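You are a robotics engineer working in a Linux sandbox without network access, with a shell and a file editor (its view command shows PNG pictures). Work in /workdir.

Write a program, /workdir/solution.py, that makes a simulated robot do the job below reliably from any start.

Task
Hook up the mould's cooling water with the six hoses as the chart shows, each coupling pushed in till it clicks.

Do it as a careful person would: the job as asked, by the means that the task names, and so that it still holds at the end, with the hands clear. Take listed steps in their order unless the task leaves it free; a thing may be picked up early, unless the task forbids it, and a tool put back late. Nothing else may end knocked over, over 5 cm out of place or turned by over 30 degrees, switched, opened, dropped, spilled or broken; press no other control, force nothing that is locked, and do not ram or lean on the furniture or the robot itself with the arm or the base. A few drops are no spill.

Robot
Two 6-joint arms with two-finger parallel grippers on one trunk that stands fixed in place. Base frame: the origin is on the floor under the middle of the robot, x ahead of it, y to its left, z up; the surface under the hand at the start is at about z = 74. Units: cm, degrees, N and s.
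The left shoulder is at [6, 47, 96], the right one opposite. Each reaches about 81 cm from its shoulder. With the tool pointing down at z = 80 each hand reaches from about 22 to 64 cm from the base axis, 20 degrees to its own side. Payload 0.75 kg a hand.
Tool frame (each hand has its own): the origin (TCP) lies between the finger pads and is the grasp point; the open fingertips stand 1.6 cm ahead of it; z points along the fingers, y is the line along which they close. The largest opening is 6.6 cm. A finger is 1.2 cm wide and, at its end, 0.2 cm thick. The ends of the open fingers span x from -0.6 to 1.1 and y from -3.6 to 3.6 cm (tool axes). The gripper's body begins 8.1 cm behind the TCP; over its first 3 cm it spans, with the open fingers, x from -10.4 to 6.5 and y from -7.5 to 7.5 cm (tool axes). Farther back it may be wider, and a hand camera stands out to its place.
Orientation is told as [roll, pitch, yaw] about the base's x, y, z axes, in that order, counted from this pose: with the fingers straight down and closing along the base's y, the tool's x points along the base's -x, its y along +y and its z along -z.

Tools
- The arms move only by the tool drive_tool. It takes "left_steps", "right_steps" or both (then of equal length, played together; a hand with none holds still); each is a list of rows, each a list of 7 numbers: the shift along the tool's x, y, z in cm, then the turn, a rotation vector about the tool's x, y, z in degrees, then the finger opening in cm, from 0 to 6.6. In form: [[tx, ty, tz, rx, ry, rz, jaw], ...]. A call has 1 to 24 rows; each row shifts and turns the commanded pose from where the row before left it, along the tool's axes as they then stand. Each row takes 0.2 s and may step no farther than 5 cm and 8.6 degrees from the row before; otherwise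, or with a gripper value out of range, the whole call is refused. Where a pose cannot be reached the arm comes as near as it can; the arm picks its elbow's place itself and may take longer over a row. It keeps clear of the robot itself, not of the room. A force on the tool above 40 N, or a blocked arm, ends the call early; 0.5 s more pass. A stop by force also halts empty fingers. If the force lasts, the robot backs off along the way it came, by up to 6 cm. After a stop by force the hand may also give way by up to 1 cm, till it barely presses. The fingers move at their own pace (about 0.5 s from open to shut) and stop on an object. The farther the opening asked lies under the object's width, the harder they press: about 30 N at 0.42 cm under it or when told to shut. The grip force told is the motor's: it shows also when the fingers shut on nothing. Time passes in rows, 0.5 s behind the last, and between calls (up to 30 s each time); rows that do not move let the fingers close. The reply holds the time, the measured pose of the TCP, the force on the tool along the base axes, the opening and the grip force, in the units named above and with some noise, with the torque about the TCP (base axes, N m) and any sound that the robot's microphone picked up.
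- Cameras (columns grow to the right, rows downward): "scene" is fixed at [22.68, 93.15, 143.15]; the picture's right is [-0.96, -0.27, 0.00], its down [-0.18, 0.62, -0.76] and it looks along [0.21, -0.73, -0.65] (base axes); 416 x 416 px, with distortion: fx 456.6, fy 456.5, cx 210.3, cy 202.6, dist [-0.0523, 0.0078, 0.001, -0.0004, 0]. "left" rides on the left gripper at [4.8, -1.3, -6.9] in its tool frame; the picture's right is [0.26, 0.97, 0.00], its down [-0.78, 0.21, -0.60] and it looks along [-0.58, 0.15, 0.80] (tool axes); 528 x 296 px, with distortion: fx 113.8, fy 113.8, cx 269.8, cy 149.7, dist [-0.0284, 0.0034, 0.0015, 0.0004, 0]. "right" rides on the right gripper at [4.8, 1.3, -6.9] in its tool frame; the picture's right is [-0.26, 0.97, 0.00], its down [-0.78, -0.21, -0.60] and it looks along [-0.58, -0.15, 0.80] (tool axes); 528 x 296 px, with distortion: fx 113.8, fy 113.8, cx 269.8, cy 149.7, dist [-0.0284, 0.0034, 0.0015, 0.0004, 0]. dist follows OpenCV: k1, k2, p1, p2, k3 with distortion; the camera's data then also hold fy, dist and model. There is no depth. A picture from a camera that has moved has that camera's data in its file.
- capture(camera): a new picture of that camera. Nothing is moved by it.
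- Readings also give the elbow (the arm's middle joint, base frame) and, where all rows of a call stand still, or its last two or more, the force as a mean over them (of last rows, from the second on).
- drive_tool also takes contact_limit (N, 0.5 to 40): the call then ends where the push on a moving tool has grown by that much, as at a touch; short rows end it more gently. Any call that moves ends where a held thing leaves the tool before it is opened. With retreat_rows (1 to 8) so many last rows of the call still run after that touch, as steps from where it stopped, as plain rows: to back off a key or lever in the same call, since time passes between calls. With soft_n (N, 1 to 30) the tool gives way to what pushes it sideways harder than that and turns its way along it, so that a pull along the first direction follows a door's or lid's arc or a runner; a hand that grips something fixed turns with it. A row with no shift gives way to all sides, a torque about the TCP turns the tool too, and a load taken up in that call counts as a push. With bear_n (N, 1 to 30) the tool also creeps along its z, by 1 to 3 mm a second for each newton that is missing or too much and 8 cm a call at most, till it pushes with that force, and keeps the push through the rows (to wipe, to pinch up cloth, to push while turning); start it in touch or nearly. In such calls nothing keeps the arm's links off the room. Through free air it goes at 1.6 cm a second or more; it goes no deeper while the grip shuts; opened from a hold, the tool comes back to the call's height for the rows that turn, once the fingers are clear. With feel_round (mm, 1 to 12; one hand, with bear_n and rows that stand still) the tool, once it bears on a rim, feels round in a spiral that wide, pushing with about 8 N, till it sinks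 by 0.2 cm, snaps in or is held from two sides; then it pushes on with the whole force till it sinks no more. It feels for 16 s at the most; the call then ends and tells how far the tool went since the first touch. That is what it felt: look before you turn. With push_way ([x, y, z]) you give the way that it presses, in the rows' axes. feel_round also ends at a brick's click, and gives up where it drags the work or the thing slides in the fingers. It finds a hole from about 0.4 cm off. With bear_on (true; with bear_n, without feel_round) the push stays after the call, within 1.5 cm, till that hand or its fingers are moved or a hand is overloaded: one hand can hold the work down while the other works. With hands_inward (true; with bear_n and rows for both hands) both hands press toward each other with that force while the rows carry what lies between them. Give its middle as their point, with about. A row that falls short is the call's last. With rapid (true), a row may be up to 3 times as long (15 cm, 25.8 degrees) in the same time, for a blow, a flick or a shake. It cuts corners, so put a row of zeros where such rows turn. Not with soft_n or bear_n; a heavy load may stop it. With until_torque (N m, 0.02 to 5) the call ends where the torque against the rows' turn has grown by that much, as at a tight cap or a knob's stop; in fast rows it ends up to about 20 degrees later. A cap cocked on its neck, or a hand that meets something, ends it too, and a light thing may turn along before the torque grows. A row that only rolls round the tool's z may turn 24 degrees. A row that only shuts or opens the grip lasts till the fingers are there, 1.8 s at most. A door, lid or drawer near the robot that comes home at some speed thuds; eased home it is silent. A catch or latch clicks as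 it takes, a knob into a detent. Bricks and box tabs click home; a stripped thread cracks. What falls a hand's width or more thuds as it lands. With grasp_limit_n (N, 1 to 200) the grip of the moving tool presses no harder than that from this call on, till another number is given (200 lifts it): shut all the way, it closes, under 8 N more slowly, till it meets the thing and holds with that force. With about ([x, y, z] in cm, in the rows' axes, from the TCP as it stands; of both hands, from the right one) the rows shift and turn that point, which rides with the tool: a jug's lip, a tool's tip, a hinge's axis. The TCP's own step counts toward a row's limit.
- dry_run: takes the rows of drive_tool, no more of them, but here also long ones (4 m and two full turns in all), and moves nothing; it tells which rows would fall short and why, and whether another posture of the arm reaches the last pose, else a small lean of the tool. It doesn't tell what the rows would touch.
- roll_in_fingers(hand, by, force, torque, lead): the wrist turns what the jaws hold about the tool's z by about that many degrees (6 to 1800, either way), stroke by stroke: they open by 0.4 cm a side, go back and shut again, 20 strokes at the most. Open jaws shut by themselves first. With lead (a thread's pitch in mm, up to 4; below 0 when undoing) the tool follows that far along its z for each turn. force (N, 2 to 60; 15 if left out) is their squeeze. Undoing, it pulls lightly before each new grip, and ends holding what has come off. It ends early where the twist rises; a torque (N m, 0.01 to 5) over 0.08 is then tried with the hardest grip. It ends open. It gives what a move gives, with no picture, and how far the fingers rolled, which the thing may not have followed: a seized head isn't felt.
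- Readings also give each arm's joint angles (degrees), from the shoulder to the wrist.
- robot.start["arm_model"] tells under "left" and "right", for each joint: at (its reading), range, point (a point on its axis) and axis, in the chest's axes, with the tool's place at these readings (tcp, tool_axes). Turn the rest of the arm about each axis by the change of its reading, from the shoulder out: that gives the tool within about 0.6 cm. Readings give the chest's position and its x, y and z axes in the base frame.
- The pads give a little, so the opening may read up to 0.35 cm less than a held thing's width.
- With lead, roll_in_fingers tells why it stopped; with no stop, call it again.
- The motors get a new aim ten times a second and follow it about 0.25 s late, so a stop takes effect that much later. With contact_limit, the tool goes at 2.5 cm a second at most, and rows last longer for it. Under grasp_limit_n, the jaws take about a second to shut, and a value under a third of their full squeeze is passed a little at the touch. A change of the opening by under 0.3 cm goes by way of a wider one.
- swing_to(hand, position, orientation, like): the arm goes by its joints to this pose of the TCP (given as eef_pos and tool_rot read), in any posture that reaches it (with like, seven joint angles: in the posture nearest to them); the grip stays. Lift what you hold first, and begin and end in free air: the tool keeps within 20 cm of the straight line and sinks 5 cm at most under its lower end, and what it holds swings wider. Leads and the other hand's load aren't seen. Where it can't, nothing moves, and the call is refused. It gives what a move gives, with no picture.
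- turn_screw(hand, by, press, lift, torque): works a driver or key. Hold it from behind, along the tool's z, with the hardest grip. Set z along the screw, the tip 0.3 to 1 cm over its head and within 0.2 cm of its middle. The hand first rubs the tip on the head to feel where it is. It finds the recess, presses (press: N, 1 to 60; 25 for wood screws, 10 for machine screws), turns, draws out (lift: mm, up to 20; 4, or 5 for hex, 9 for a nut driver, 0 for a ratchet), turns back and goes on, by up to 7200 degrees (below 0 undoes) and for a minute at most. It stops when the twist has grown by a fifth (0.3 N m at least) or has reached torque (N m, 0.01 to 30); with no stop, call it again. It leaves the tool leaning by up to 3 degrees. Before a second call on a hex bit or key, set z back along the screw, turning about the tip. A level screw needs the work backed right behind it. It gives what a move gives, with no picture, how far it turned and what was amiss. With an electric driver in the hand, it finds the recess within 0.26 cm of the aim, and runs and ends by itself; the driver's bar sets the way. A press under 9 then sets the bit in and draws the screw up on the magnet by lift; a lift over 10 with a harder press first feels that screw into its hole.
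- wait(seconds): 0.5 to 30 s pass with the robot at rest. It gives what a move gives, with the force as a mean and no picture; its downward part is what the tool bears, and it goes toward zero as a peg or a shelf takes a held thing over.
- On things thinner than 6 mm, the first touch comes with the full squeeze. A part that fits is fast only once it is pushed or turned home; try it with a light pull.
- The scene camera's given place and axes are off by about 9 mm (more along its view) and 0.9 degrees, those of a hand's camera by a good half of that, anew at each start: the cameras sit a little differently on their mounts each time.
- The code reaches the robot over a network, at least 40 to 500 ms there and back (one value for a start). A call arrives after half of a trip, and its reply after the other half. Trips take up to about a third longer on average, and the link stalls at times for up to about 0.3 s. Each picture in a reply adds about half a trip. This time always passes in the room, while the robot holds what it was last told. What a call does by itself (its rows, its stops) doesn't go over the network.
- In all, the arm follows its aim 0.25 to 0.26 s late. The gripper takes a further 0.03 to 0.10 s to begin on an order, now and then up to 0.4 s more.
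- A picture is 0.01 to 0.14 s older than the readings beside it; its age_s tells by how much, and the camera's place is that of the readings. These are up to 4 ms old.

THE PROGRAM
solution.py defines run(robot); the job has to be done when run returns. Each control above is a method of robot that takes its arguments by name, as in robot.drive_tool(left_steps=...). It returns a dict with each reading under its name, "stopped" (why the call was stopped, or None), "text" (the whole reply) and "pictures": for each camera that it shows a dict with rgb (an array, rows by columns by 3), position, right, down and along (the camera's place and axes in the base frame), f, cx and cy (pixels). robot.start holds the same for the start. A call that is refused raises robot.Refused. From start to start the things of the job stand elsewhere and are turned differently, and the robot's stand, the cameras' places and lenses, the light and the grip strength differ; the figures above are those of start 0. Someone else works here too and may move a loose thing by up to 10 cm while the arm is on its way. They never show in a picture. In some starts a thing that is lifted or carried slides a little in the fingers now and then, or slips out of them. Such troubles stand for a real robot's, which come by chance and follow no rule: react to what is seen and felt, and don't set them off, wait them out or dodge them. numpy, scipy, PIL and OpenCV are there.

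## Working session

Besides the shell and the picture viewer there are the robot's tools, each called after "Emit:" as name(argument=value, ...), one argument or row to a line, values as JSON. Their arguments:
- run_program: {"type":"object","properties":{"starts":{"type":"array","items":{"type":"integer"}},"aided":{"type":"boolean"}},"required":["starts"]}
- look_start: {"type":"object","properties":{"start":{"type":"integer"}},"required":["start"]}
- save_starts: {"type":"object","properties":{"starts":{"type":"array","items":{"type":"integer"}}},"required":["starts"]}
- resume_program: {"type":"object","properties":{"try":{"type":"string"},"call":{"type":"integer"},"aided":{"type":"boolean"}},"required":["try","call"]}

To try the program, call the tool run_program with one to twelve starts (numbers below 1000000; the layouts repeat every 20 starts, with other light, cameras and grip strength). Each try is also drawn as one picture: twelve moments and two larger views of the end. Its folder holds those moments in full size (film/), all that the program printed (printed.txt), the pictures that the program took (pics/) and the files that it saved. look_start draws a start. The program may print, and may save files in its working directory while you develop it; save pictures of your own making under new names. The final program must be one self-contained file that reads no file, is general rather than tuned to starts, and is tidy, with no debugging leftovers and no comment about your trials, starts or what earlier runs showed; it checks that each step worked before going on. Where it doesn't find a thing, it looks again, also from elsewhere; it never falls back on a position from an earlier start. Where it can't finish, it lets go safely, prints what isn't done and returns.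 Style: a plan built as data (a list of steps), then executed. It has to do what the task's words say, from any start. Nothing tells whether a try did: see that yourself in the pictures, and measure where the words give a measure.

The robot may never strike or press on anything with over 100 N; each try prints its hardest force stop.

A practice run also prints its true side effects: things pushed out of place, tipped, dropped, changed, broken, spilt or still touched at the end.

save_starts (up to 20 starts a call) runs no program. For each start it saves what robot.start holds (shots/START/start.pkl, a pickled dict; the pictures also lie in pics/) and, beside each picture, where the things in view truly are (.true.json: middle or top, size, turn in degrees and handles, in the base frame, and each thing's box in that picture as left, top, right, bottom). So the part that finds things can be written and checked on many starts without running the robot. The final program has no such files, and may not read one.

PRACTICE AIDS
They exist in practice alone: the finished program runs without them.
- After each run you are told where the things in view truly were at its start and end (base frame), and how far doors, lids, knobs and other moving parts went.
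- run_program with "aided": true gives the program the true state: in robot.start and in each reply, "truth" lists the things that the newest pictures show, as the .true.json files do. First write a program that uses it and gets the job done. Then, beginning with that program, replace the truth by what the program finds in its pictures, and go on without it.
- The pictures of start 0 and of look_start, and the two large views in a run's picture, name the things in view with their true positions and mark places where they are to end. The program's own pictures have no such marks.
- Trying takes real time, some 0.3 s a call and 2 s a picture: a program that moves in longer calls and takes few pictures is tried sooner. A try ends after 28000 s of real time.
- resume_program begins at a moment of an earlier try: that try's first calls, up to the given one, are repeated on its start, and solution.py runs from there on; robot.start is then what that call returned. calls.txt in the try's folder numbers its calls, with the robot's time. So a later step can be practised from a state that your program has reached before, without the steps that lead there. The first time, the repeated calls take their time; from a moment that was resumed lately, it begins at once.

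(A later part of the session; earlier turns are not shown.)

```bash
cd /workdir; sed -n 1,480p src/f_job.py
```

```text
# ---------------------------------------------------------------- planning

# The gripper's body and cameras, as points in the tool's axes.
BODY = np.vstack([grid((-3, 3), (-7.5, -4, 0, 4, 7.5), [-8.1]),
                  grid((-10.4, -7), (-2.5, 2.5), [-8.1]),
                  grid([6.5], (-3, 0, 3), [-8.1]), grid([4.8], (-3, 0, 3), [-6.4])])
# A plugged coupling and its hose: places along it, and the room to be left round each of them.
# Farther back the hose gives way.
STUB = np.arange(-10.2, 1.7, 0.7)
STUB_ROOM = np.interp(STUB, (-11, -6, -2.5, -1.8), (-0.6, 0.45, 0.6, 0.9))
GRASP_JAW = 2.5
PITCHES = (-20, -5, 5, 10, 15, 20, 25, 30, 35)
ROLLS = (-36, -28, -20, -12, -6, 0, 6, 12, 20, 28, 36)
# The cost of having to lay a coupling down and take it anew.
SECOND_GRASP = 4.5


def ports_of(names):
    return tuple(PORTS.index(name) for name in names)


def cheapest(options):
    return min(options, key=lambda option: option[0])


def hand_along(axis, pitch, roll=0):
    """The tool's axes over a direction, its fingers leaning ahead by pitch, rolled about it."""
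    return frame_along(axis) @ euler('XY', [roll, -pitch]) @ FINGERS_DOWN


def hand_for(held, axis, roll=0):
    """The tool's axes that point a held coupling along a direction."""
    side = unit(np.cross(np.cross(held.axis, [0, 1, 0]), held.axis))
    return frame_along(axis) @ euler('x', roll) @ [held.axis, side, np.cross(held.axis, side)]


def overreach(arm, p, R):
    return 0.05 * max(arm.stretch(p, R) - 55, 0) ** 2 + 10 * max(arm.stretch(p, R) - 59, 0)


def gap_to(coupling, points, back=-3.0):
    """The least distance of the points from a coupling."""
    along = np.clip((points - coupling.centre) @ coupling.axis, back, 1.6)
    return norm(points - coupling.at(along)).min() - 0.9


def finger_gaps(points, jaw):
    """The distances of points, in the tool's axes, from the wedge that the fingers span."""
    x, y, z = points.T
    levels = np.array([(level, *xs, ys[1]) for level, xs, ys in FINGER[::-1]]).T
    front, back, thick = (np.interp(z, levels[0], row) for row in levels[1:])
    return np.max([front - x, x - back, 0.9 * (abs(y) - jaw / 2 - thick), z - FINGER[0][0]], axis=0)


def grasp_place(coupling, R, spot, under):
    """Where the tool takes a coupling, the lower finger's tip so far under its axis."""
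    tips = np.vstack([finger_corners(GRASP_JAW, sign)[:4] for sign in (-1, 1)])
    up = frame_along(coupling.axis)[:, 2]
    below = -((tips - [0.3, 0, 0]) @ R.T @ up).min()
    depth = (below - under) / -(R[:, 2] @ up)
    return coupling.at(spot) - R @ [0.3, 0, depth]


def grasp_pose(coupling, pitch, roll=0, spot=SLEEVE):
    """The fingers go deeper where they are rolled, or where they take a thin or raised part."""
    R = hand_along(coupling.axis, pitch, roll)
    raised = np.clip(coupling.at(spot)[2] - LYING_Z - 0.3, 0, 0.3)
    under = 0.75 + max(raised, 0.3 * (spot not in SLEEVE_SPOTS)) + 0.012 * abs(roll)
    return grasp_place(coupling, R, spot, under), R


class Bench:
    """What is known of the blocks and the couplings, and where there is room among them."""

    def __init__(self, blocks):
        self.mouths, self.axes = port_poses(blocks)
        self.middle = self.mouths[4:8, 1].mean()
        self.slants = [self._slant(mouth, axis) for mouth, axis in zip(self.mouths, self.axes)]
        self.loose = []
        self.begun, self.plugged = set(), set()

    def _slant(self, mouth, axis):
        """The angle at which a port is approached, to pass a block that stands out beside it."""
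        return max(sorted(range(-21, 22, 3), key=abs), key=lambda angle: min(self.block_gap(
            mouth - np.outer(np.arange(3, 9, 0.3), euler('z', angle) @ axis)), 1.9))

    def seated(self, port):
        """A coupling as it sits in a port."""
        return Coupling(PORT_COLOURS[port], self.mouths[port] - (TIP - SEATED) * self.axes[port],
                        self.axes[port], port=port)

    def half_plugged(self, colour):
        """The ports that hold one end of a hose of this colour whose other end is loose."""
        taken = [self.plugged & set(ports_of(hose)) for half in CHART for hose in half]
        return [port for ports in taken for port in ports
                if len(ports) == 1 and PORT_COLOURS[port] == colour]

    def is_free(self, coupling):
        """Whether a coupling belongs to a hose that is plugged nowhere."""
        if coupling.mate:
            return coupling.mate.port is None
        return not self.half_plugged(coupling.colour) and any(
            PORT_COLOURS[port] == coupling.colour for port in set(range(len(PORTS))) - self.plugged)

    def hangs_in(self, coupling, port):
        """Whether a coupling is one that was left in this port."""
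        off = (coupling.centre - self.seated(port).centre) * [1, 1, 0.6]
        return port in self.begun and norm(off) < 1.6

    def is_port(self, view, coupling):
        """Whether what shows as a coupling is an empty port, or sits in one for good."""
        return any(in_line(view, coupling, self.seated(port), 1.3)
                   and (port in self.plugged or coupling.axis @ self.axes[port] < 0.8)
                   and ((coupling.colour == 'red') == (colour == 'red') or coupling.found < 0.55)
                   for port, colour in enumerate(PORT_COLOURS))

    def take_stock(self, view, around, within):
        """The loose couplings in a view; they replace what was known of that place."""
        seen = [coupling for coupling in find_couplings(view, HOSE_LENGTH, around, within)
                if not self.is_port(view, coupling)]
        self.loose = seen + [old for old in self.loose
                             if (norm(old.centre[:2] - around[:2]) > 0.6 * within
                                 or view.sample(view.free, old.at([-2, 2])).min() < 1)
                             and all(norm(old.centre - new.centre) > 3 for new in seen)]
        return seen

    def block_gap(self, points):
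        """The least distance of the points from the blocks and from the core's guide pins."""
        gaps = []
        for first, (_, offsets), rim in zip((0, 4, 8), BLOCKS, BLOCK_RIMS):
            x, y, z = ((points - self.mouths[first]) @ frame_along(self.axes[first])).T
            aside = np.maximum(y, -y - offsets[-1]) - rim
            gaps.append(np.max([-x, x - 13, aside, z - 3.8], axis=0))
        gaps.append(np.max([1 - x, x - 12, aside + 1, z - 7], axis=0))
        return np.min(gaps)

    def crowding(self, p, R, jaw, others=()):
        """A cost for the hand being too near the blocks, the bench and other couplings."""
        fingers = np.vstack([finger_corners(jaw, sign) for sign in (-1, 1)]).reshape(2, 4, 4, 3)
        fingers = p + np.linspace(fingers[:, :-1], fingers[:, 1:], 4).reshape(-1, 3) @ R.T
        body = p + BODY @ R.T
        gap = min(body[:, 2].min() - TABLE_Z - 1.5, self.block_gap(body),
                  np.maximum(body[:, 0] - 18, body[:, 2] - 85).min())

        def overlap(coupling):
            return max((STUB_ROOM + 0.2 - finger_gaps((coupling.at(STUB) - p) @ R, jaw)).max(), 0)
        return (12 * max(0.4 - gap, 0) + 12 * max(0.4 - self.block_gap(fingers), 0)
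                + sum(12 * overlap(self.seated(port)) for port in self.plugged
                      if norm(self.mouths[port] - p) < 16) + 0.4 * sum(map(overlap, others)))

    def entry_pose(self, held, R, mouth, port, depth, slant=None):
        """The tool's pose when the held coupling's tip is so deep in the port; R is how it ends."""
        if slant is None:
            slant = self.slants[port] * np.interp(depth, (-1.8, -0.3, 0.8), (1, 0.45, 0))
        swing = turn(np.radians(slant) * UP)
        return mouth + swing @ (depth * self.axes[port] - R @ held.at(TIP)), swing @ R

    def sight_pose(self, arm, held, R, mouth, port, depth):
        """A pose before the port from which the camera sees it between the fingers."""
        options = []
        for slant in range(-28, 29, 4):
            p, axes = self.entry_pose(held, R, mouth, port, depth, slant)
            p = p + arm.peep(axes)
            gap = self.block_gap(p + held.at([-1.8, 0, 1.6]) @ axes.T)
            options.append((self.crowding(p, axes, 2.5) + 12 * max(1.5 - gap, 0) + (slant / 15) ** 2
                            + overreach(arm, p, axes), arm.within_reach(p, axes, 59), axes))
        return cheapest(options)[1:]

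    def plan_entry(self, arm, held, port):
        """The cost of plugging a coupling so held into the port, and the tool's axes for it."""
        options, best = [], (np.inf,)
        for roll in range(-48, 49, 6):
            R = hand_for(held, self.axes[port], roll)
            home, before = (self.entry_pose(held, R, self.mouths[port], port, depth)
                            for depth in (SEATED, -0.3))
            options.append(((roll / 25) ** 2 + overreach(arm, *home), home, before))
        for cost, home, before in sorted(options, key=lambda option: option[0]):
            if cost < best[0]:
                cost += 0.6 * (self.crowding(*home, 2.2) + self.crowding(*before, 1.7))
                best = cheapest([best, (cost, home[1])])
        return best

    def entry_costs(self, arms, port):
        """The cost of plugging into a port for each hold: arm, pitch of its fingers, and spot."""
        coupling = self.seated(port)
        return {(arm, pitch, spot): np.inf if spot not in SLEEVE_SPOTS else self.plan_entry(
                    arm, coupling.seen_from(*grasp_pose(coupling, pitch, 0, spot)), port)[0]
                for arm, pitch, spot in itertools.product(arms, PITCHES, SPOTS)}

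    def plan_grasp(self, coupling, holds, spots=SPOTS):
        """The best way to take a coupling: cost, arm, and pitch, roll and spot. holds tells what
        each hold will cost later on; at worst the coupling is laid down and taken anew."""
        others = [c for c in self.loose if 1.2 < norm(c.centre - coupling.centre) < 12]
        options, best, least = [], (np.inf,), min(holds.values())
        for (arm, pitch, spot), later in holds.items():
            cost = (((pitch - 14) / 20) ** 2 + spots[spot] + min(later - least, SECOND_GRASP)
                    + 0.003 * norm(coupling.centre - arm.read_p))
            stiff = 20 if spot in SLEEVE_SPOTS else 14
            options += [(cost + abs(roll) / 40 + (roll / stiff) ** 2, arm, (pitch, roll, spot))
                        for roll in ROLLS]
        for cost, arm, grasp in sorted(options, key=lambda option: option[0]):
            if cost < best[0]:
                p, R = grasp_pose(coupling, *grasp)
                cost += overreach(arm, p, R)
                cost += self.crowding(p, R, GRASP_JAW, others) if cost < best[0] else 0
                cost += arm.strain(p, R) if cost < best[0] else 0
                best = cheapest([best, (cost, arm, grasp)])
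        return best

    def front(self, ports):
        """The middle of the loop that a hose between these ports makes."""
        return np.mean([self.mouths[port] - 10 * self.axes[port] for port in ports], axis=0)

    def in_the_way(self, places, ports, margin=3):
        """Whether something at any of these places hinders the hose between these ports."""
        axes = frame_along(unit(self.axes[list(ports)].sum(0)))
        left, right = (((places - mouth) @ axes).T for mouth in self.mouths[sorted(ports)])
        depth = HOSE_LENGTH[PORT_COLOURS[ports[0]]] / 2 + 3
        return np.max([left[1], -right[1], -(left[0] + right[0]) / 2 - depth], 0).min() < margin

    def free_place(self, arm, coupling, ports, goal):
        """Where to lay a hose, near the goal but out of the way of the one for these ports: the
        cost and the place for this end of it. It matters least to cover a black hose, as those
        are needed last."""
        others = [Coupling(c.colour, np.r_[c.centre[:2], LYING_Z], unit(c.axis * [1, 1, 0]))
                  for c in self.loose + list(map(self.seated, self.plugged))
                  if c not in coupling.ends()]
        length = HOSE_LENGTH[coupling.colour] / 2
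        shape = grid(np.linspace(3, -length, 8), np.array([0, 3, 6, 9]) * coupling.side
                     if coupling.side else (-8, -4, 0, 4, 8), [0])
        R, options = hand_along(heading(0), 15), []
        for place in grid(np.arange(22 + length, 59, 3), self.middle + np.arange(-48, 49, 2),
                          [LYING_Z]):
            cover = place + shape
            cost = (overreach(arm, place, R) + 0.08 * norm((cover.mean(0) - goal)[:2])
                    + sum(max(2 - gap_to(c, cover, -HOSE_LENGTH[c.colour] / 2), 0)
                          * (0.4 if c.colour == 'black' else 1.5) for c in others)
                    + 3 * max(3.5 - self.block_gap(cover), 0)
                    + 3 * max(abs(cover[:, 1] - self.middle).max() - 50, 0)
                    + 15 * bool(ports and self.in_the_way(cover[shape[:, 0] > -4], ports, 5)))
            options.append((cost, place))
        return cheapest(options)

    def elbow_room(self, place, taken):
        """How far a place lies from the lines of the taken ports; 6 cm are enough."""
        return min([abs(np.cross(self.axes[port], place - self.mouths[port])[2])
                    for port in taken] + [6])

    def landing(self, port, other):
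        """Where a hose's second end, for the other port, lies once the first is in this one, if
        nothing is in its way."""
        before, aside = LANDING[PORT_COLOURS[port]] * np.array([1, np.sign(port - other)])
        return self.mouths[port] + frame_along(self.axes[port]) @ [-before, aside, 0]

    def landing_cost(self, port, other):
        """A cost for the lack of room to grip that second end; a block pushes it back and aside."""
        end = self.landing(port, other)
        push = max(3.2 - (self.mouths[other] - end) @ self.axes[other], 0)
        end = end + push * frame_along(self.axes[other]) @ [-1, np.sign(port - other), 0]
        return max(5 - self.elbow_room(end, self.plugged), 0) + 0.5 * push

    def open_spot(self, port, taken):
        """A place before a port where a coupling lies clear of the taken ones."""
        places = self.mouths[port] + grid([-8], sorted(np.arange(-4, 4.1, 0.5), key=abs),
                                          [0]) @ frame_along(self.axes[port]).T
        return max(places, key=lambda place: self.elbow_room(place, taken))

    def landing_detour(self, port, other):
        """Where beside its port a hose's first end comes down, so that the second one, which
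        hangs from it, comes to lie clear of the blocks and the plugged couplings."""
        detour = np.zeros(3)
        if {other - 1, other + 1} & self.plugged:
            side = np.cross(UP, self.axes[port]) * np.sign(port - other)
            miss = (self.open_spot(other, self.plugged | {port}) - self.landing(port, other)) @ side
            detour = side * np.clip(1.35 * (miss - 1), -7, 5) + 2 * self.axes[port]
        while self.block_gap(self.landing(port, other) + detour) < 1.5:
            detour = detour - self.axes[port]
        return detour


# ---------------------------------------------------------------- the job

TRIES = 7
# Poses of the left hand (x, y, z, pitch) from which the hoses and the ports show; mirrored for
# the right one. Each further list is used only if the ports have not all been found.
SURVEYS = [[(35, 38, 100, 4), (31, 12, 100, 4), (40, 6, 93, 36), (45, 12, 89, 50),
            (44, 26, 90, 46)],
           [(40, 34, 92, 40), (48, 20, 90, 48), (36, 16, 91, 45), (48, 2, 90, 48)],
           [(48, 40, 90, 48), (34, 28, 93, 40), (42, 18, 88, 54), (38, 0, 91, 45)]]


def rise(arm, jaw, *poses):
    """Take the empty hand up out of the work, and on through these poses."""
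    p, R = arm.pose()
    if p[2] < 86:
        back = p - 3 * R[:, 2]
        arm.move((back, R), (np.r_[back[:2], max(back[2], 88)], R))
    arm.jaw = jaw
    if arm.move(*poses) and poses[-1][0][2] > 90:
        arm.check_aim()


def park(arm):
    p = np.array([28, 47 * arm.sign, 105])
    if norm(arm.pose()[0] - p) > 4:
        rise(arm, OPEN, (p, hand_along(heading(0), 0)))


def let_go(arm):
    if arm.jaw < GRASP_JAW:
        arm.grip(arm.jaw)
        arm.grip(GRASP_JAW)


def hanging_height(coupling):
    """How high a coupling has to be for its hose to hang clear of those on the bench."""
    return TABLE_Z + 0.95 * HOSE_LENGTH[coupling.colour]


def carry(arm, held, height, goal_p, goal_R, detour):
    """Lift a coupling, nose up so that its hose does not lever it in the fingers, and bring it to
    a pose, coming down beside that by the detour. If its hose catches, put it back."""
    p, R = arm.pose()
    back = p + 3 * unit(UP - R[:, 2]) - 1.5 * unit((R @ held.axis) * [1, 1, 0])
    nose_up = euler('y', -min(1.5 * (height - PORT_Z), 28))
    high = [(arm.within_reach(np.r_[place[:2], max(height, back[2] + 3)], axes @ nose_up),
             axes @ nose_up) for place, axes in ((back, R), (goal_p + detour, goal_R))]
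    low = [detour + 6 * UP] * int(detour.any()) + [2.2 * UP, 0 * UP]
    if arm.move((back, R), *high, *[(goal_p + step, goal_R) for step in low]):
        return True
    if arm.width > 0.5:
        arm.move((np.r_[back[:2], min(arm.pose()[0][2], 88)], R), (back, R))
    let_go(arm)
    return False


class Insertion:
    """Plugs in the coupling that an arm holds in front of its port."""

    # Forces with which it is pushed, each with a wiggle to the left and up.
    PUSHES = [(7, 0, 0), (14, 0, 0), (19, 0, 0), (23, 0, 0), (25, 0, 0.25), (26, 0, -0.2),
              (26, 0.2, 0), (27, -0.2, 0)]

    def __init__(self, bench, arm, held, port):
        self.bench, self.arm, self.held, self.port = bench, arm, held, port
        self.mouth, self.axis = bench.mouths[port], bench.axes[port]
        self.R = bench.plan_entry(arm, held, port)[1]

    def pose(self, depth):
        return self.bench.entry_pose(self.held, self.R, self.mouth, self.port, depth)

    def sight_pose(self, depth):
        return self.bench.sight_pose(self.arm, self.held, self.R, self.mouth, self.port, depth)

    def tip(self):
        """Where the coupling's tip is: its depth in the port, to the left and up."""
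        p, R = self.arm.pose()
        return (p + R @ self.held.at(TIP) - self.mouth) @ frame_along(self.axis)

    def trails(self, view, side):
        """Whether the hose's other end lies on this side of the held one."""
        p, axes = self.arm.pose()[0], frame_along(self.axis) * [1, side, 1]
        seen = find_couplings(view, [self.held.colour], p + axes @ [-1, 9, 0], 10)
        note('trails', [((c.centre - p) @ axes, c) for c in seen])  #DEV
        return any((c.centre - p) @ axes[:, 1] > 1.8 and c.axis @ self.axis > 0.3
                   and not self.bench.is_port(view, c) for c in seen)

    def sight(self, view):
        """Measure the coupling and the port's mouth in one picture. Tell whether each was found."""
        p, R = self.arm.pose()
        held = find_held(view, p, R, self.held.colour)
        centre, axes = p + R @ held.centre, frame_along(R @ held.axis)
        body = Coupling(held.colour, centre, axes[:, 0])  #DEV
        note('held', held.centre, np.degrees(np.arcsin(held.axis[1:])), held.found, body, true=body)  #DEV
        if held.found < 0.45:
            return False, False
        self.held = held
        view.hide(centre + coupling_outline('red', (view.p - centre) @ axes)[0] @ axes.T)
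        due = self.bench.mouths[self.port]
        fits = [fit_port([view], held.colour, self.mouth + frame_along(self.axis) @ shift,
                         self.axis, (2, 1, 1, 0.1, 0.5, 0.5))
                for shift in grid([0], (0, -0.5, 0.5), (0, -0.5, 0.5))]
        place, found = max(fits, key=lambda fit: fit[1])
        # Its size, the block's face and its height each tell how far along its ray the port is.
        ray = place - view.p
        places = [place, view.on_level(ray, PORT_Z),
                  view.p + ray * ((due - view.p) @ self.axis) / (ray @ self.axis)]
        note('port', np.array(places)[:, 2] - PORT_Z, found, np.mean(places, 0))  #DEV
        if found > 0.5:
            self.mouth = np.mean(places, axis=0)
        return True, found > 0.5

    def aim(self, view, most):
        """Bring the coupling right before the port and measure both there. False if they do not
        show, or if plugging it as it is held would cost more than the most."""
        if self.arm.width < 1.45 or not self.sight(view)[0]:
            return False
        cost, self.R = self.bench.plan_entry(self.arm, self.held, self.port)
        note('entry', cost, most)  #DEV
        return (cost < most and self.arm.move(self.sight_pose(-3.8), self.sight_pose(-2.8))
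                and all(self.sight(self.arm.look())))

    def lead_in(self):
        """Lead the tip into the port's mouth. False if something is in the way."""
        for depth in (-1.8, -1.2, -0.8, -0.55, -0.35):
            done = self.arm.move(self.pose(depth))
            note('lead', self.tip(), self.arm.force, tip=self.arm)  #DEV
            if not done or self.tip()[0] < depth - 0.9:
                return False
            if depth > -1 and norm(self.tip()[1:]) < 0.07:
                break
        self.arm.move(self.pose(-0.2), touch=True)
        note('enter', self.tip(), self.arm.force, tip=self.arm)  #DEV
        self.arm.move(self.pose(0.5), touch=True)
        note('enter', self.tip(), self.arm.force, tip=self.arm)  #DEV
        return True

    def push(self):
        """Push harder and harder along the port's axis, till the coupling clicks or the fingers
        slide along it. False if its tip has missed the hole."""
        arm, axes, drift, stops = self.arm, frame_along(self.axis), np.zeros(3), 0
        slid = 1.85 if arm.width > 1.4 else 2.8
        self.R = turn(np.cross(self.R @ self.held.axis, self.axis + 0.01 * UP)) @ self.R
        for force, left, up in self.PUSHES:
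            aim = np.array([0, left, up + 0.003 * force])
            for share in (1, 0.7):
                p, R = self.pose(self.tip()[0] + 0.2)
                stops += not arm.press(p + axes @ (aim - drift), R, share * force * self.axis)
                note('push', force, self.tip(), arm.force, arm.clicked, tip=arm)  #DEV
                if not arm.clicked:
                    break
            drift += (self.tip() - aim) * [0, 0.4, 0.4] * (left == up == 0)
            least = np.interp(force, (7, 14, 19, 23), (-0.3, 0.25, 0.5, 0.6))
            if arm.clicked or stops > 2 or not least < self.tip()[0] < slid:
                break
        return arm.clicked or self.tip()[0] > 0.6

    def regrip(self):
        """Grip the coupling that hangs in the port behind its sleeve."""
        arm = self.arm
        hanging = Coupling(self.held.colour, self.mouth - (TIP - DETENT) * self.axis,
                           unit(self.axis + 0.04 * UP))
        arm.move((grasp_place(hanging, self.R, FERRULE - 1, 0.75), self.R), touch=True)
        seen = fit_coupling([arm.look()], hanging, (0.3, 0.2, 0.1, 0.1, 2, 2))
        note('hanging', hanging, seen, true=seen)  #DEV
        if seen.found < 0.3:
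            return False
        p = grasp_place(seen, self.R, FERRULE, 1.2)
        arm.move((p - 0.5 * self.axis, self.R))
        arm.move((p, self.R), touch=True)
        arm.grip(0)
        note('regrip', arm.force, arm.pose()[0] - p, tip=arm)  #DEV
        held = seen.seen_from(*arm.pose())
        self.held = Coupling(held.colour, held.centre * [1, 0, 1], unit(held.axis * [1, 0, 1]))
        return arm.width > 0.7

    def holds(self):
        """Whether the coupling stays in the port under a light pull."""
        depth = self.tip()[0]
        for pull in (0.5, 1.2):
            self.arm.press(self.pose(depth)[0] - pull * self.axis, self.R, -6 * pull * self.axis)
        note('PULL', self.tip()[0] - depth, self.arm.force, tip=self.arm)  #DEV
        return self.arm.width > 0.7 and self.tip()[0] > depth - 0.9

    def push_home(self):
        """Let go of the coupling in the port. Till it has clicked, take it again and push against
        the back of its sleeve; if that does not help, take it out."""
        arm = self.arm
        self.bench.begun.add(self.port)
        for attempt in range(4):
            let_go(arm)
            if not arm.clicked and self.regrip():
                self.push()
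                arm.grip(0)
                if attempt and not arm.clicked:
                    arm.clicked = self.holds()
                    if not arm.clicked:
                        self.draw_back()
                        return self.give_up()
        let_go(arm)
```

```bash
cd /workdir; sed -n 481,1000p src/f_job.py
```

```text
        note('released', arm.force, tip=arm)  #DEV
        return arm.clicked

    def draw_back(self):
        self.bench.begun.discard(self.port)
        self.arm.move(self.pose(-0.3), self.pose(-1.8), self.sight_pose(-4.5), touch=True)

    def give_up(self):
        """Lay the coupling down in front of the port."""
        arm, (p, R) = self.arm, self.arm.pose()
        if arm.width > 0.5:
            low = (p + self.held.at([-1, 1]) @ R.T)[:, 2].min()
            drop = np.clip(low - LYING_Z - 0.7, 0, p[2] - TABLE_Z - 2.4)
            spot = self.bench.open_spot(self.port, self.bench.plugged) - self.axis
            p = arm.within_reach(np.r_[(spot - R @ self.held.centre)[:2], p[2]], R)
            arm.move((p, R), (p - drop * UP, R), touch=True)
        arm.grip(GRASP_JAW)
        return False

    def resume(self):
        """Go on with a coupling that has been gripped where it hung in the port."""
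        self.mouth = self.mouth + frame_along(self.axis) @ (self.tip() - [DETENT, 0, 0])
        self.R, self.arm.clicked = self.arm.pose()[1], False
        return self.push_home()

    def run(self, view, most):
        """True once it has clicked; each new try aims a little differently."""
        for nudge in ([0, 0, 0.03], [-0.2, 0, 0.14], [-0.1, 0, -0.12]):
            if not self.aim(view, most):
                break
            self.mouth = self.mouth + frame_along(self.axis) @ nudge
            self.arm.clicked = False
            if self.lead_in() and self.push():
                return self.push_home()
            self.draw_back()
            view = self.arm.look()
        return self.give_up()


class Job:
    def __init__(self, robot):
        self.arms = [Arm(robot, 'left'), Arm(robot, 'right')]
        self.bench = None
        self.failures = []

    def take_turn(self, arm):
        for other in self.arms:
            if other is not arm:
                park(other)

    # ---- looking

    def survey(self):
        """Find the ports, the couplings and the errors of the hands and their cameras."""
        views, sights, result = [[], []], [], None
        for poses in SURVEYS:
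            for hand, arm in enumerate(self.arms):
                self.take_turn(arm)
                for x, y, z, pitch in poses:
                    arm.move((np.array([x, y * arm.sign, z]), hand_along(heading(0), pitch)))
                    views[hand].append(arm.look())
                arm.mount_error = find_mount_error(views[hand])
                sights += [(hand, arm.correct(view), find_rings(view))
                           for view, pose in zip(views[hand][-len(poses):], poses) if pose[3] > 20]
            result = adjust_survey(self.arms, sights)
            if result:
                break
        if not result:
            return False
        self.bench = Bench(result[0])
        for arm, offset, own in zip(self.arms, result[1], views):
            arm.offset = offset
            note('hand', arm.mount_error, np.degrees(offset))  #DEV
            for view in map(arm.correct, own[:2]):
                self.bench.take_stock(view, view.p + [17, 0, 0], 26)
        note('blocks', result[0] * [1, 1, 57.3])  #DEV
        return True

    def look_from(self, p, R):
        """A picture from about this pose, taken with the nearer hand."""
        arm = min(self.arms, key=lambda arm: norm(p[:2] - arm.shoulder[:2])
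                  + 0.2 * norm(p[:2] - arm.pose()[0][:2]))
        self.take_turn(arm)
        rise(arm, OPEN, (arm.within_reach(p, R), R))
        return arm.look()

    def look_over(self, place, limit=14):
        """The loose couplings around a place, paired where the doubt stays under the limit."""
        p = np.array([np.clip(place[0] - 11, 27, 52), place[1], 98])
        view = self.look_from(p, hand_along(heading(0), np.clip(1.6 * (place[0] - p[0]), 2, 18)))
        seen = self.bench.take_stock(view, place, 22)
        for colour in {coupling.colour for coupling in seen}:
            find_mates(view, [c for c in seen if c.colour == colour]
                       + list(map(self.bench.seated, self.bench.half_plugged(colour))), limit)
        return seen

    def look_closely(self, arm, coupling, within):
        """Find a coupling again in a new picture. The result is that, and the coupling or None."""
        view = arm.look()
        seen = find_couplings(view, [coupling.colour],
                              view.on_level(coupling.centre - view.p, LYING_Z), 8)
        refitted = [c for c in [fit_loose(view, coupling)] if c.found > 0.45]

        def change(new):
            return (norm(np.cross(new.centre - coupling.centre, unit(new.centre - view.p)))
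                    + 3 * norm((new.axis - coupling.axis)[:2]))

        def alike(couplings):
            return [c for c in couplings if change(c) < within and not self.bench.is_port(view, c)]
        return view, min(alike(seen) or alike(refitted), key=change, default=None)

    def examine(self, coupling):
        """A coupling as it shows with its whole hose; None if it is no longer there."""
        for looks, aside in enumerate((0, 7, -7)):
            if coupling and not coupling.mate:
                place = coupling.centre + frame_along(coupling.axis) @ [-7, aside, 0]
                near = [(norm(c.centre - coupling.centre), c)
                        for c in self.look_over(place, 12 + 2 * looks) if c.colour == coupling.colour]
                coupling = cheapest(near + [(12, coupling if looks < 2 else None)])[1]
        return coupling

    def find_hose(self, ports):
        """An end of a free hose for these ports: of one that lies before them, else of the
        outermost. None if there is none on the bench or on the blocks."""
        bench, front = self.bench, self.bench.front(ports)
        side = np.sign(front[1] - bench.middle)
        for looks, (x, y) in enumerate(grid((42, 60, 34), (45, 25, 5, -15, -35, -50))):
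            known = [c for c in bench.loose if c.colour == PORT_COLOURS[ports[0]]
                     and (looks > 2 or norm(c.centre - front) < 40)
                     and (not c.mate or c.mate.port is None)]
            best = max(known, default=None, key=lambda c: side * c.centre[1] + 40 * min(c.found, 0.6)
                       + 40 * bench.in_the_way(c.centre, ports) - 8 * self.failed_at(c))
            coupling = self.examine(best)
            note('choices', known, coupling, coupling and coupling.mate, coupling and coupling.side)  #DEV
            if coupling and bench.is_free(coupling):
                return coupling
            bench.loose = [c for c in bench.loose if c not in (best, coupling)]
            self.look_over(np.array([x, bench.middle + y * side, 0]))
        return None

    def find_second_end(self, port, other):
        """The loose end, for the other port, of the hose that is plugged into this one; or None."""
        bench, colour = self.bench, PORT_COLOURS[port]
        due, side = bench.landing(port, other), np.sign(port - other)
        for looks, (x, y) in enumerate(((-6, 0), (-4, 6), (-6, -8), (4, 0), (-12, -4), (-4, -18))):
            seen = self.look_over(due + [x, y * side, 0], 14 + 4 * min(looks, 3))
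            ends = [c for c in seen if c.colour == colour and (
                bench.hangs_in(c, other) or (c.mate.port == port if c.mate else looks > 2 and norm(
                    c.centre - bench.mouths[port]) < 0.6 * HOSE_LENGTH[colour]))]
            note('choices', ends)  #DEV
            if ends:
                return min(ends, key=lambda c: norm(c.centre - due) - 30 * bool(c.mate))
        return None

    # ---- handling

    def failed_at(self, coupling):
        """How often a coupling could not be taken where this one lies."""
        return sum(norm((coupling.centre - place)[:2]) < 1.8 for place in self.failures)

    def approach(self, coupling, holds):
        """Bring the open fingers over a coupling, looking again on the way. The result is the
        arm, the coupling and the way to take it; or None."""
        bench = self.bench
        cost, arm, grasp = bench.plan_grasp(coupling, holds)
        note('grasp', cost, arm.side, *grasp)  #DEV
        holds = {hold: later for hold, later in holds.items() if arm in hold}
        self.take_turn(arm)
        level = Coupling(coupling.colour, coupling.centre, unit(coupling.axis * [1, 1, 0.3]))
        p, R = grasp_pose(level, *grasp[:2])
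        p = p + [0, 0, 7] - 2 * level.axis
        while bench.crowding(p - UP, R, 5) > 0:
            p = p + UP
        p = arm.within_reach(p, R, 58.5)
        rise(arm, 4.5, (np.r_[p[:2], max(p[2] + 1, 89)], R), (p, R))
        view, coupling = self.look_closely(arm, coupling, 3.5)
        note('hover', coupling, true=coupling)  #DEV
        if coupling is None:
            return None
        spots, arm.jaw = spot_costs(view, coupling), GRASP_JAW
        for _ in range(3):
            cost, _, grasp = bench.plan_grasp(coupling, holds, spots)
            note('grasp', cost, *grasp[:2], 'spot', grasp[2])  #DEV
            p, R = grasp_pose(coupling, *grasp)
            crowding, away = bench.crowding(p, R, GRASP_JAW), unit(UP - R[:, 2])
            if crowding > 9 or not arm.move((p + 4.5 * away, R), (p + 2.6 * away, R)):
                return None
            _, coupling = self.look_closely(arm, coupling, 1.5)
            note('near', coupling, true=coupling)  #DEV
            if coupling is None:
                return None
            if bench.crowding(*grasp_pose(coupling, *grasp), GRASP_JAW) < crowding + 2.5:
                break
        return arm, coupling, grasp

    def pick(self, coupling, holds):
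        """Grip a coupling. The result is the arm and the coupling in its tool's axes, or None."""
        bench = self.bench
        self.failures.append(coupling.centre)
        approached = self.approach(coupling, holds)
        bench.loose = [Coupling(c.colour, c.centre, c.axis, c.found) for c in bench.loose
                       if c not in coupling.ends()]
        if not approached:
            return None
        arm, coupling, grasp = approached
        if abs(coupling.axis[2]) < 0.1:
            coupling.axis = unit(coupling.axis * [1, 1, 0])
        p, R = grasp_pose(coupling, *grasp)
        away = unit(UP - R[:, 2])
        free = arm.move((p + 1.7 * away, R))
        if free and abs((arm.pose()[0] - p - 1.7 * away) @ R[:, 1]) > 0.2:
            free = arm.move((p + 1.4 * away, R))
        if not free:
            return None
        arm.move((p, R), touch=True)
        note('down', (arm.pose()[0] - p) @ frame_along(coupling.axis), arm.force)  #DEV
        if not arm.grip(0):
            arm.grip(0)
        note('width', arm.width, arm.force, LOG[-1][5][arm.side + '_grip_force'] if LOG[-1][0] == 'move' else '')  #DEV
        if not 0.5 < arm.width < 2.0:
            arm.grip(GRASP_JAW)
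            return None
        self.failures.pop()
        return arm, coupling.seen_from(*arm.pose())

    def lay_down(self, arm, held, place):
        """Lift a hose by the held end till it hangs free, and lay that end down at this place."""
        R = hand_for(held, heading(0))
        p = place - R @ held.centre
        p[2] = max(p[2], LYING_Z + 1) + 1.2
        if carry(arm, held, hanging_height(held), p, R, np.zeros(3)):
            arm.grip(GRASP_JAW)

    def lay_out(self, ends, ports, goal):
        """Take a hose by the handiest of these ends and lay it near the goal, clear of the ports."""
        bench, holds = self.bench, list(itertools.product(self.arms, PITCHES, SPOTS))
        coupling = min(ends, key=lambda c: bench.plan_grasp(c, dict.fromkeys(holds, 0))[0]
                       - 4 * c.found + 3 * self.failed_at(c))
        places = {arm: bench.free_place(arm, coupling, ports, goal) for arm in self.arms}
        note('=== park', 'P' if ports else 'T', coupling, coupling.side, list(places.values()), job=self)  #DEV
        picked = self.pick(coupling, {hold: places[hold[0]][0] for hold in holds})
        if picked:
            self.lay_down(*picked, places[picked[0]][1])
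        self.look_below()

    def look_below(self):
        """See what lies where the last hand has been at work."""
        self.look_over(min(self.arms, key=lambda arm: arm.read_p[2]).read_p - [5, 0, 0])

    def plug(self, coupling, port, other, wary=False):
        """Take a coupling to a port and plug it in; its hose is to lead to the other port. If wary,
        it goes in only when the hose's second end is seen to lie on that side."""
        bench = self.bench
        note('=== plug', port, coupling, job=self)  #DEV
        holds = bench.entry_costs(self.arms, port)
        picked = self.pick(coupling, holds)
        if not picked:
            return False
        arm, held = picked
        insertion = Insertion(bench, arm, held, port)
        if port in bench.begun and norm(insertion.tip() - [DETENT, 0, 0]) < 1.5:
            return insertion.resume()
        p, R = insertion.sight_pose(-4.5)
        if other in bench.plugged:
            height, detour = PORT_Z + min(3 + 0.3 * norm(p - arm.pose()[0]), 9), np.zeros(3)
        else:
            height, detour = hanging_height(held), bench.landing_detour(port, other)
        if not carry(arm, held, height, p, R, detour):
            return False
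        view = arm.look()
        if wary and not insertion.trails(view, np.sign(port - other)):
            note('ASTRAY')  #DEV
            self.lay_down(arm, held, bench.free_place(arm, held, (), bench.front((port, other)))[1])
            return False
        return insertion.run(view, min(holds.values()) + SECOND_GRASP)

    # ---- the steps of the plan

    def make_room(self, *ports):
        """Move other hoses out of the place that the one between these ports will take."""
        bench = self.bench
        front, colour = bench.front(ports), PORT_COLOURS[ports[0]]
        for _ in range(0 if bench.plugged & set(ports) else TRIES):
            self.look_over(front - [3, 0, 0])
            own = self.find_hose(ports)
            strays = [c for c in bench.loose if own and c not in own.ends() and c.found > 0.5
                      and bench.in_the_way(c.centre, ports) and bench.block_gap(c.centre) > 0.3
                      and bench.is_free(c) and self.failed_at(c) < 2]
            if not strays:
                break
            stray = self.examine(max(strays, key=lambda c: c.found - self.failed_at(c)))
            if stray and bench.is_free(stray):
                alike = [c.centre[1] for c in bench.loose + list(map(bench.seated, bench.plugged))
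                         if c.colour == stray.colour and c not in stray.ends()]
                side = (bench.middle - front[1] if stray.colour == colour
                        else stray.centre[1] - np.mean(alike or [bench.middle]))
                self.lay_out(stray.ends(), ports, [40, bench.middle + 34 * np.sign(side), 0])

    def plug_first_end(self, port, other):
        """Plug an end of a free hose into the port. A hose that does not lie in a flat U, or that
        cannot be taken by the right end, is laid out anew first."""
        bench, ports, tries = self.bench, (port, other), 0
        for attempt in range(0 if bench.plugged & set(ports) else TRIES + 3):
            hose = self.find_hose(ports)
            if not hose:
                break
            holds = bench.entry_costs(self.arms, port)
            fit = [c for c in hose.ends() if bench.hangs_in(c, port) or c.side == np.sign(port - other)
                   and bench.plan_grasp(c, holds)[0] + 2.5 * self.failed_at(c) < SECOND_GRASP]
            if not fit:
                self.lay_out(hose.ends(), (), bench.front(ports) - [5, 0, 0])
            elif self.plug(fit[0], port, other, wary=tries < 3):
                bench.plugged.add(port)
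                break
            else:
                note('FAILED', port)  #DEV
                tries += 1
                self.look_below()

    def plug_second_end(self, *ports):
        """Plug the loose end of the hose that sits in one of these ports into the other."""
        bench = self.bench
        free, taken = sorted(ports, key=lambda port: port in bench.plugged)
        for _ in range(TRIES if bench.plugged & set(ports) == {taken} else 0):
            coupling = self.find_second_end(taken, free)
            if not coupling:
                break
            if self.plug(coupling, free, taken):
                bench.plugged.add(free)
                break
            note('FAILED', free)  #DEV

    def inspect(self):
        """Look at all the ports; one that shows empty has to be plugged again."""
        bench = self.bench
        for first in (8, 4, 0):
            axis = bench.axes[first]
            view = self.look_from(bench.mouths[first:first + 4].mean(0) - 11 * axis + 12.5 * UP,
                                  hand_along(axis, 42))
            for _, place in find_rings(view):
                off = norm(np.cross(bench.mouths - view.p, unit(place - view.p)))
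                due, shifts = bench.seated(int(off.argmin())), grid([0], *[np.arange(-2, 3) * 0.3] * 2)
                if off.min() < 1.2 and likeness(view, due.colour, due.centre + shifts,
                                                due.axis + 0 * shifts).max() < 0.46:
                    note('EMPTY', due.port)  #DEV
                    bench.plugged.discard(due.port)
        for arm in self.arms:
            arm.popped = False

    def clear_hands(self):
        for arm in sorted(self.arms, key=lambda arm: arm.pose()[0][2]):
            let_go(arm)
            park(arm)


def make_plan(bench, arms):
    """The steps of the job. In each half the red hose lies inside the blue one; these four go in
    the order that leaves the fingers the most room. The black ones come last."""
    @functools.lru_cache(maxsize=None)
    def entry_cost(port, taken):
        trial.plugged = taken
        return min(trial.entry_costs(arms, port).values())

    def cost(hoses):
        total = 0.1 * sum(bench.in_the_way(c.centre, hoses[0]) for c in bench.loose)
        order = sum(hoses, ())
        for index, port in enumerate(order):
            total += entry_cost(port, frozenset(order[:index]) & {port - 1, port + 1})
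            trial.plugged = order[:index]
            total += trial.landing_cost(port, order[index + 1]) if index % 2 == 0 else 0
        return total

    def orders(half):
        for hoses in itertools.permutations(map(ports_of, half[:2])):
            yield from itertools.product(*[(ports, ports[::-1]) for ports in hoses])

    trial = copy.copy(bench)
    hoses = min((first + second for halves in itertools.permutations(CHART)
                 for first, second in itertools.product(*map(orders, halves))), key=cost)
    note('cost', cost(hoses))  #DEV
    loops = sorted((ports_of(half[2]) for half in CHART), key=lambda loop: abs(loop[0] - hoses[-1][0]))
    return [(action, *ports) for ports in [*hoses, *loops]
            for action in ('make_room', 'plug_first_end', 'plug_second_end')] + [('inspect',)]


def run(robot):
    job = Job(robot)
    plan = make_plan(job.bench, job.arms) if resumed(job) or job.survey() else []  #DEV plan = make_plan(job.bench, job.arms) if job.survey() else []
    note('plan', plan[1::3])  #DEV
    plugged = job.bench.plugged if plan else set()
    for action, *ports in (plan * 2)[:STEPS]:  #DEV for action, *ports in plan * 2:
        try:
            getattr(job, action)(*ports)
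            if any(arm.popped for arm in job.arms):
                job.inspect()
        except (robot.Refused, ArithmeticError, ValueError) as error:
            print('Step', action, [PORTS[port] for port in ports], 'broke off:', error)
            import traceback; note('EXCEPTION', traceback.format_exc())  #DEV
            job.clear_hands()
        if action == 'inspect' and len(plugged) == len(PORTS):
            break
    job.clear_hands()
    save_log(job)  #DEV
    missing = [name for port, name in enumerate(PORTS) if port not in plugged]
    print('Not connected: ' + ', '.join(missing) if missing else 'All six hoses are connected.')
```

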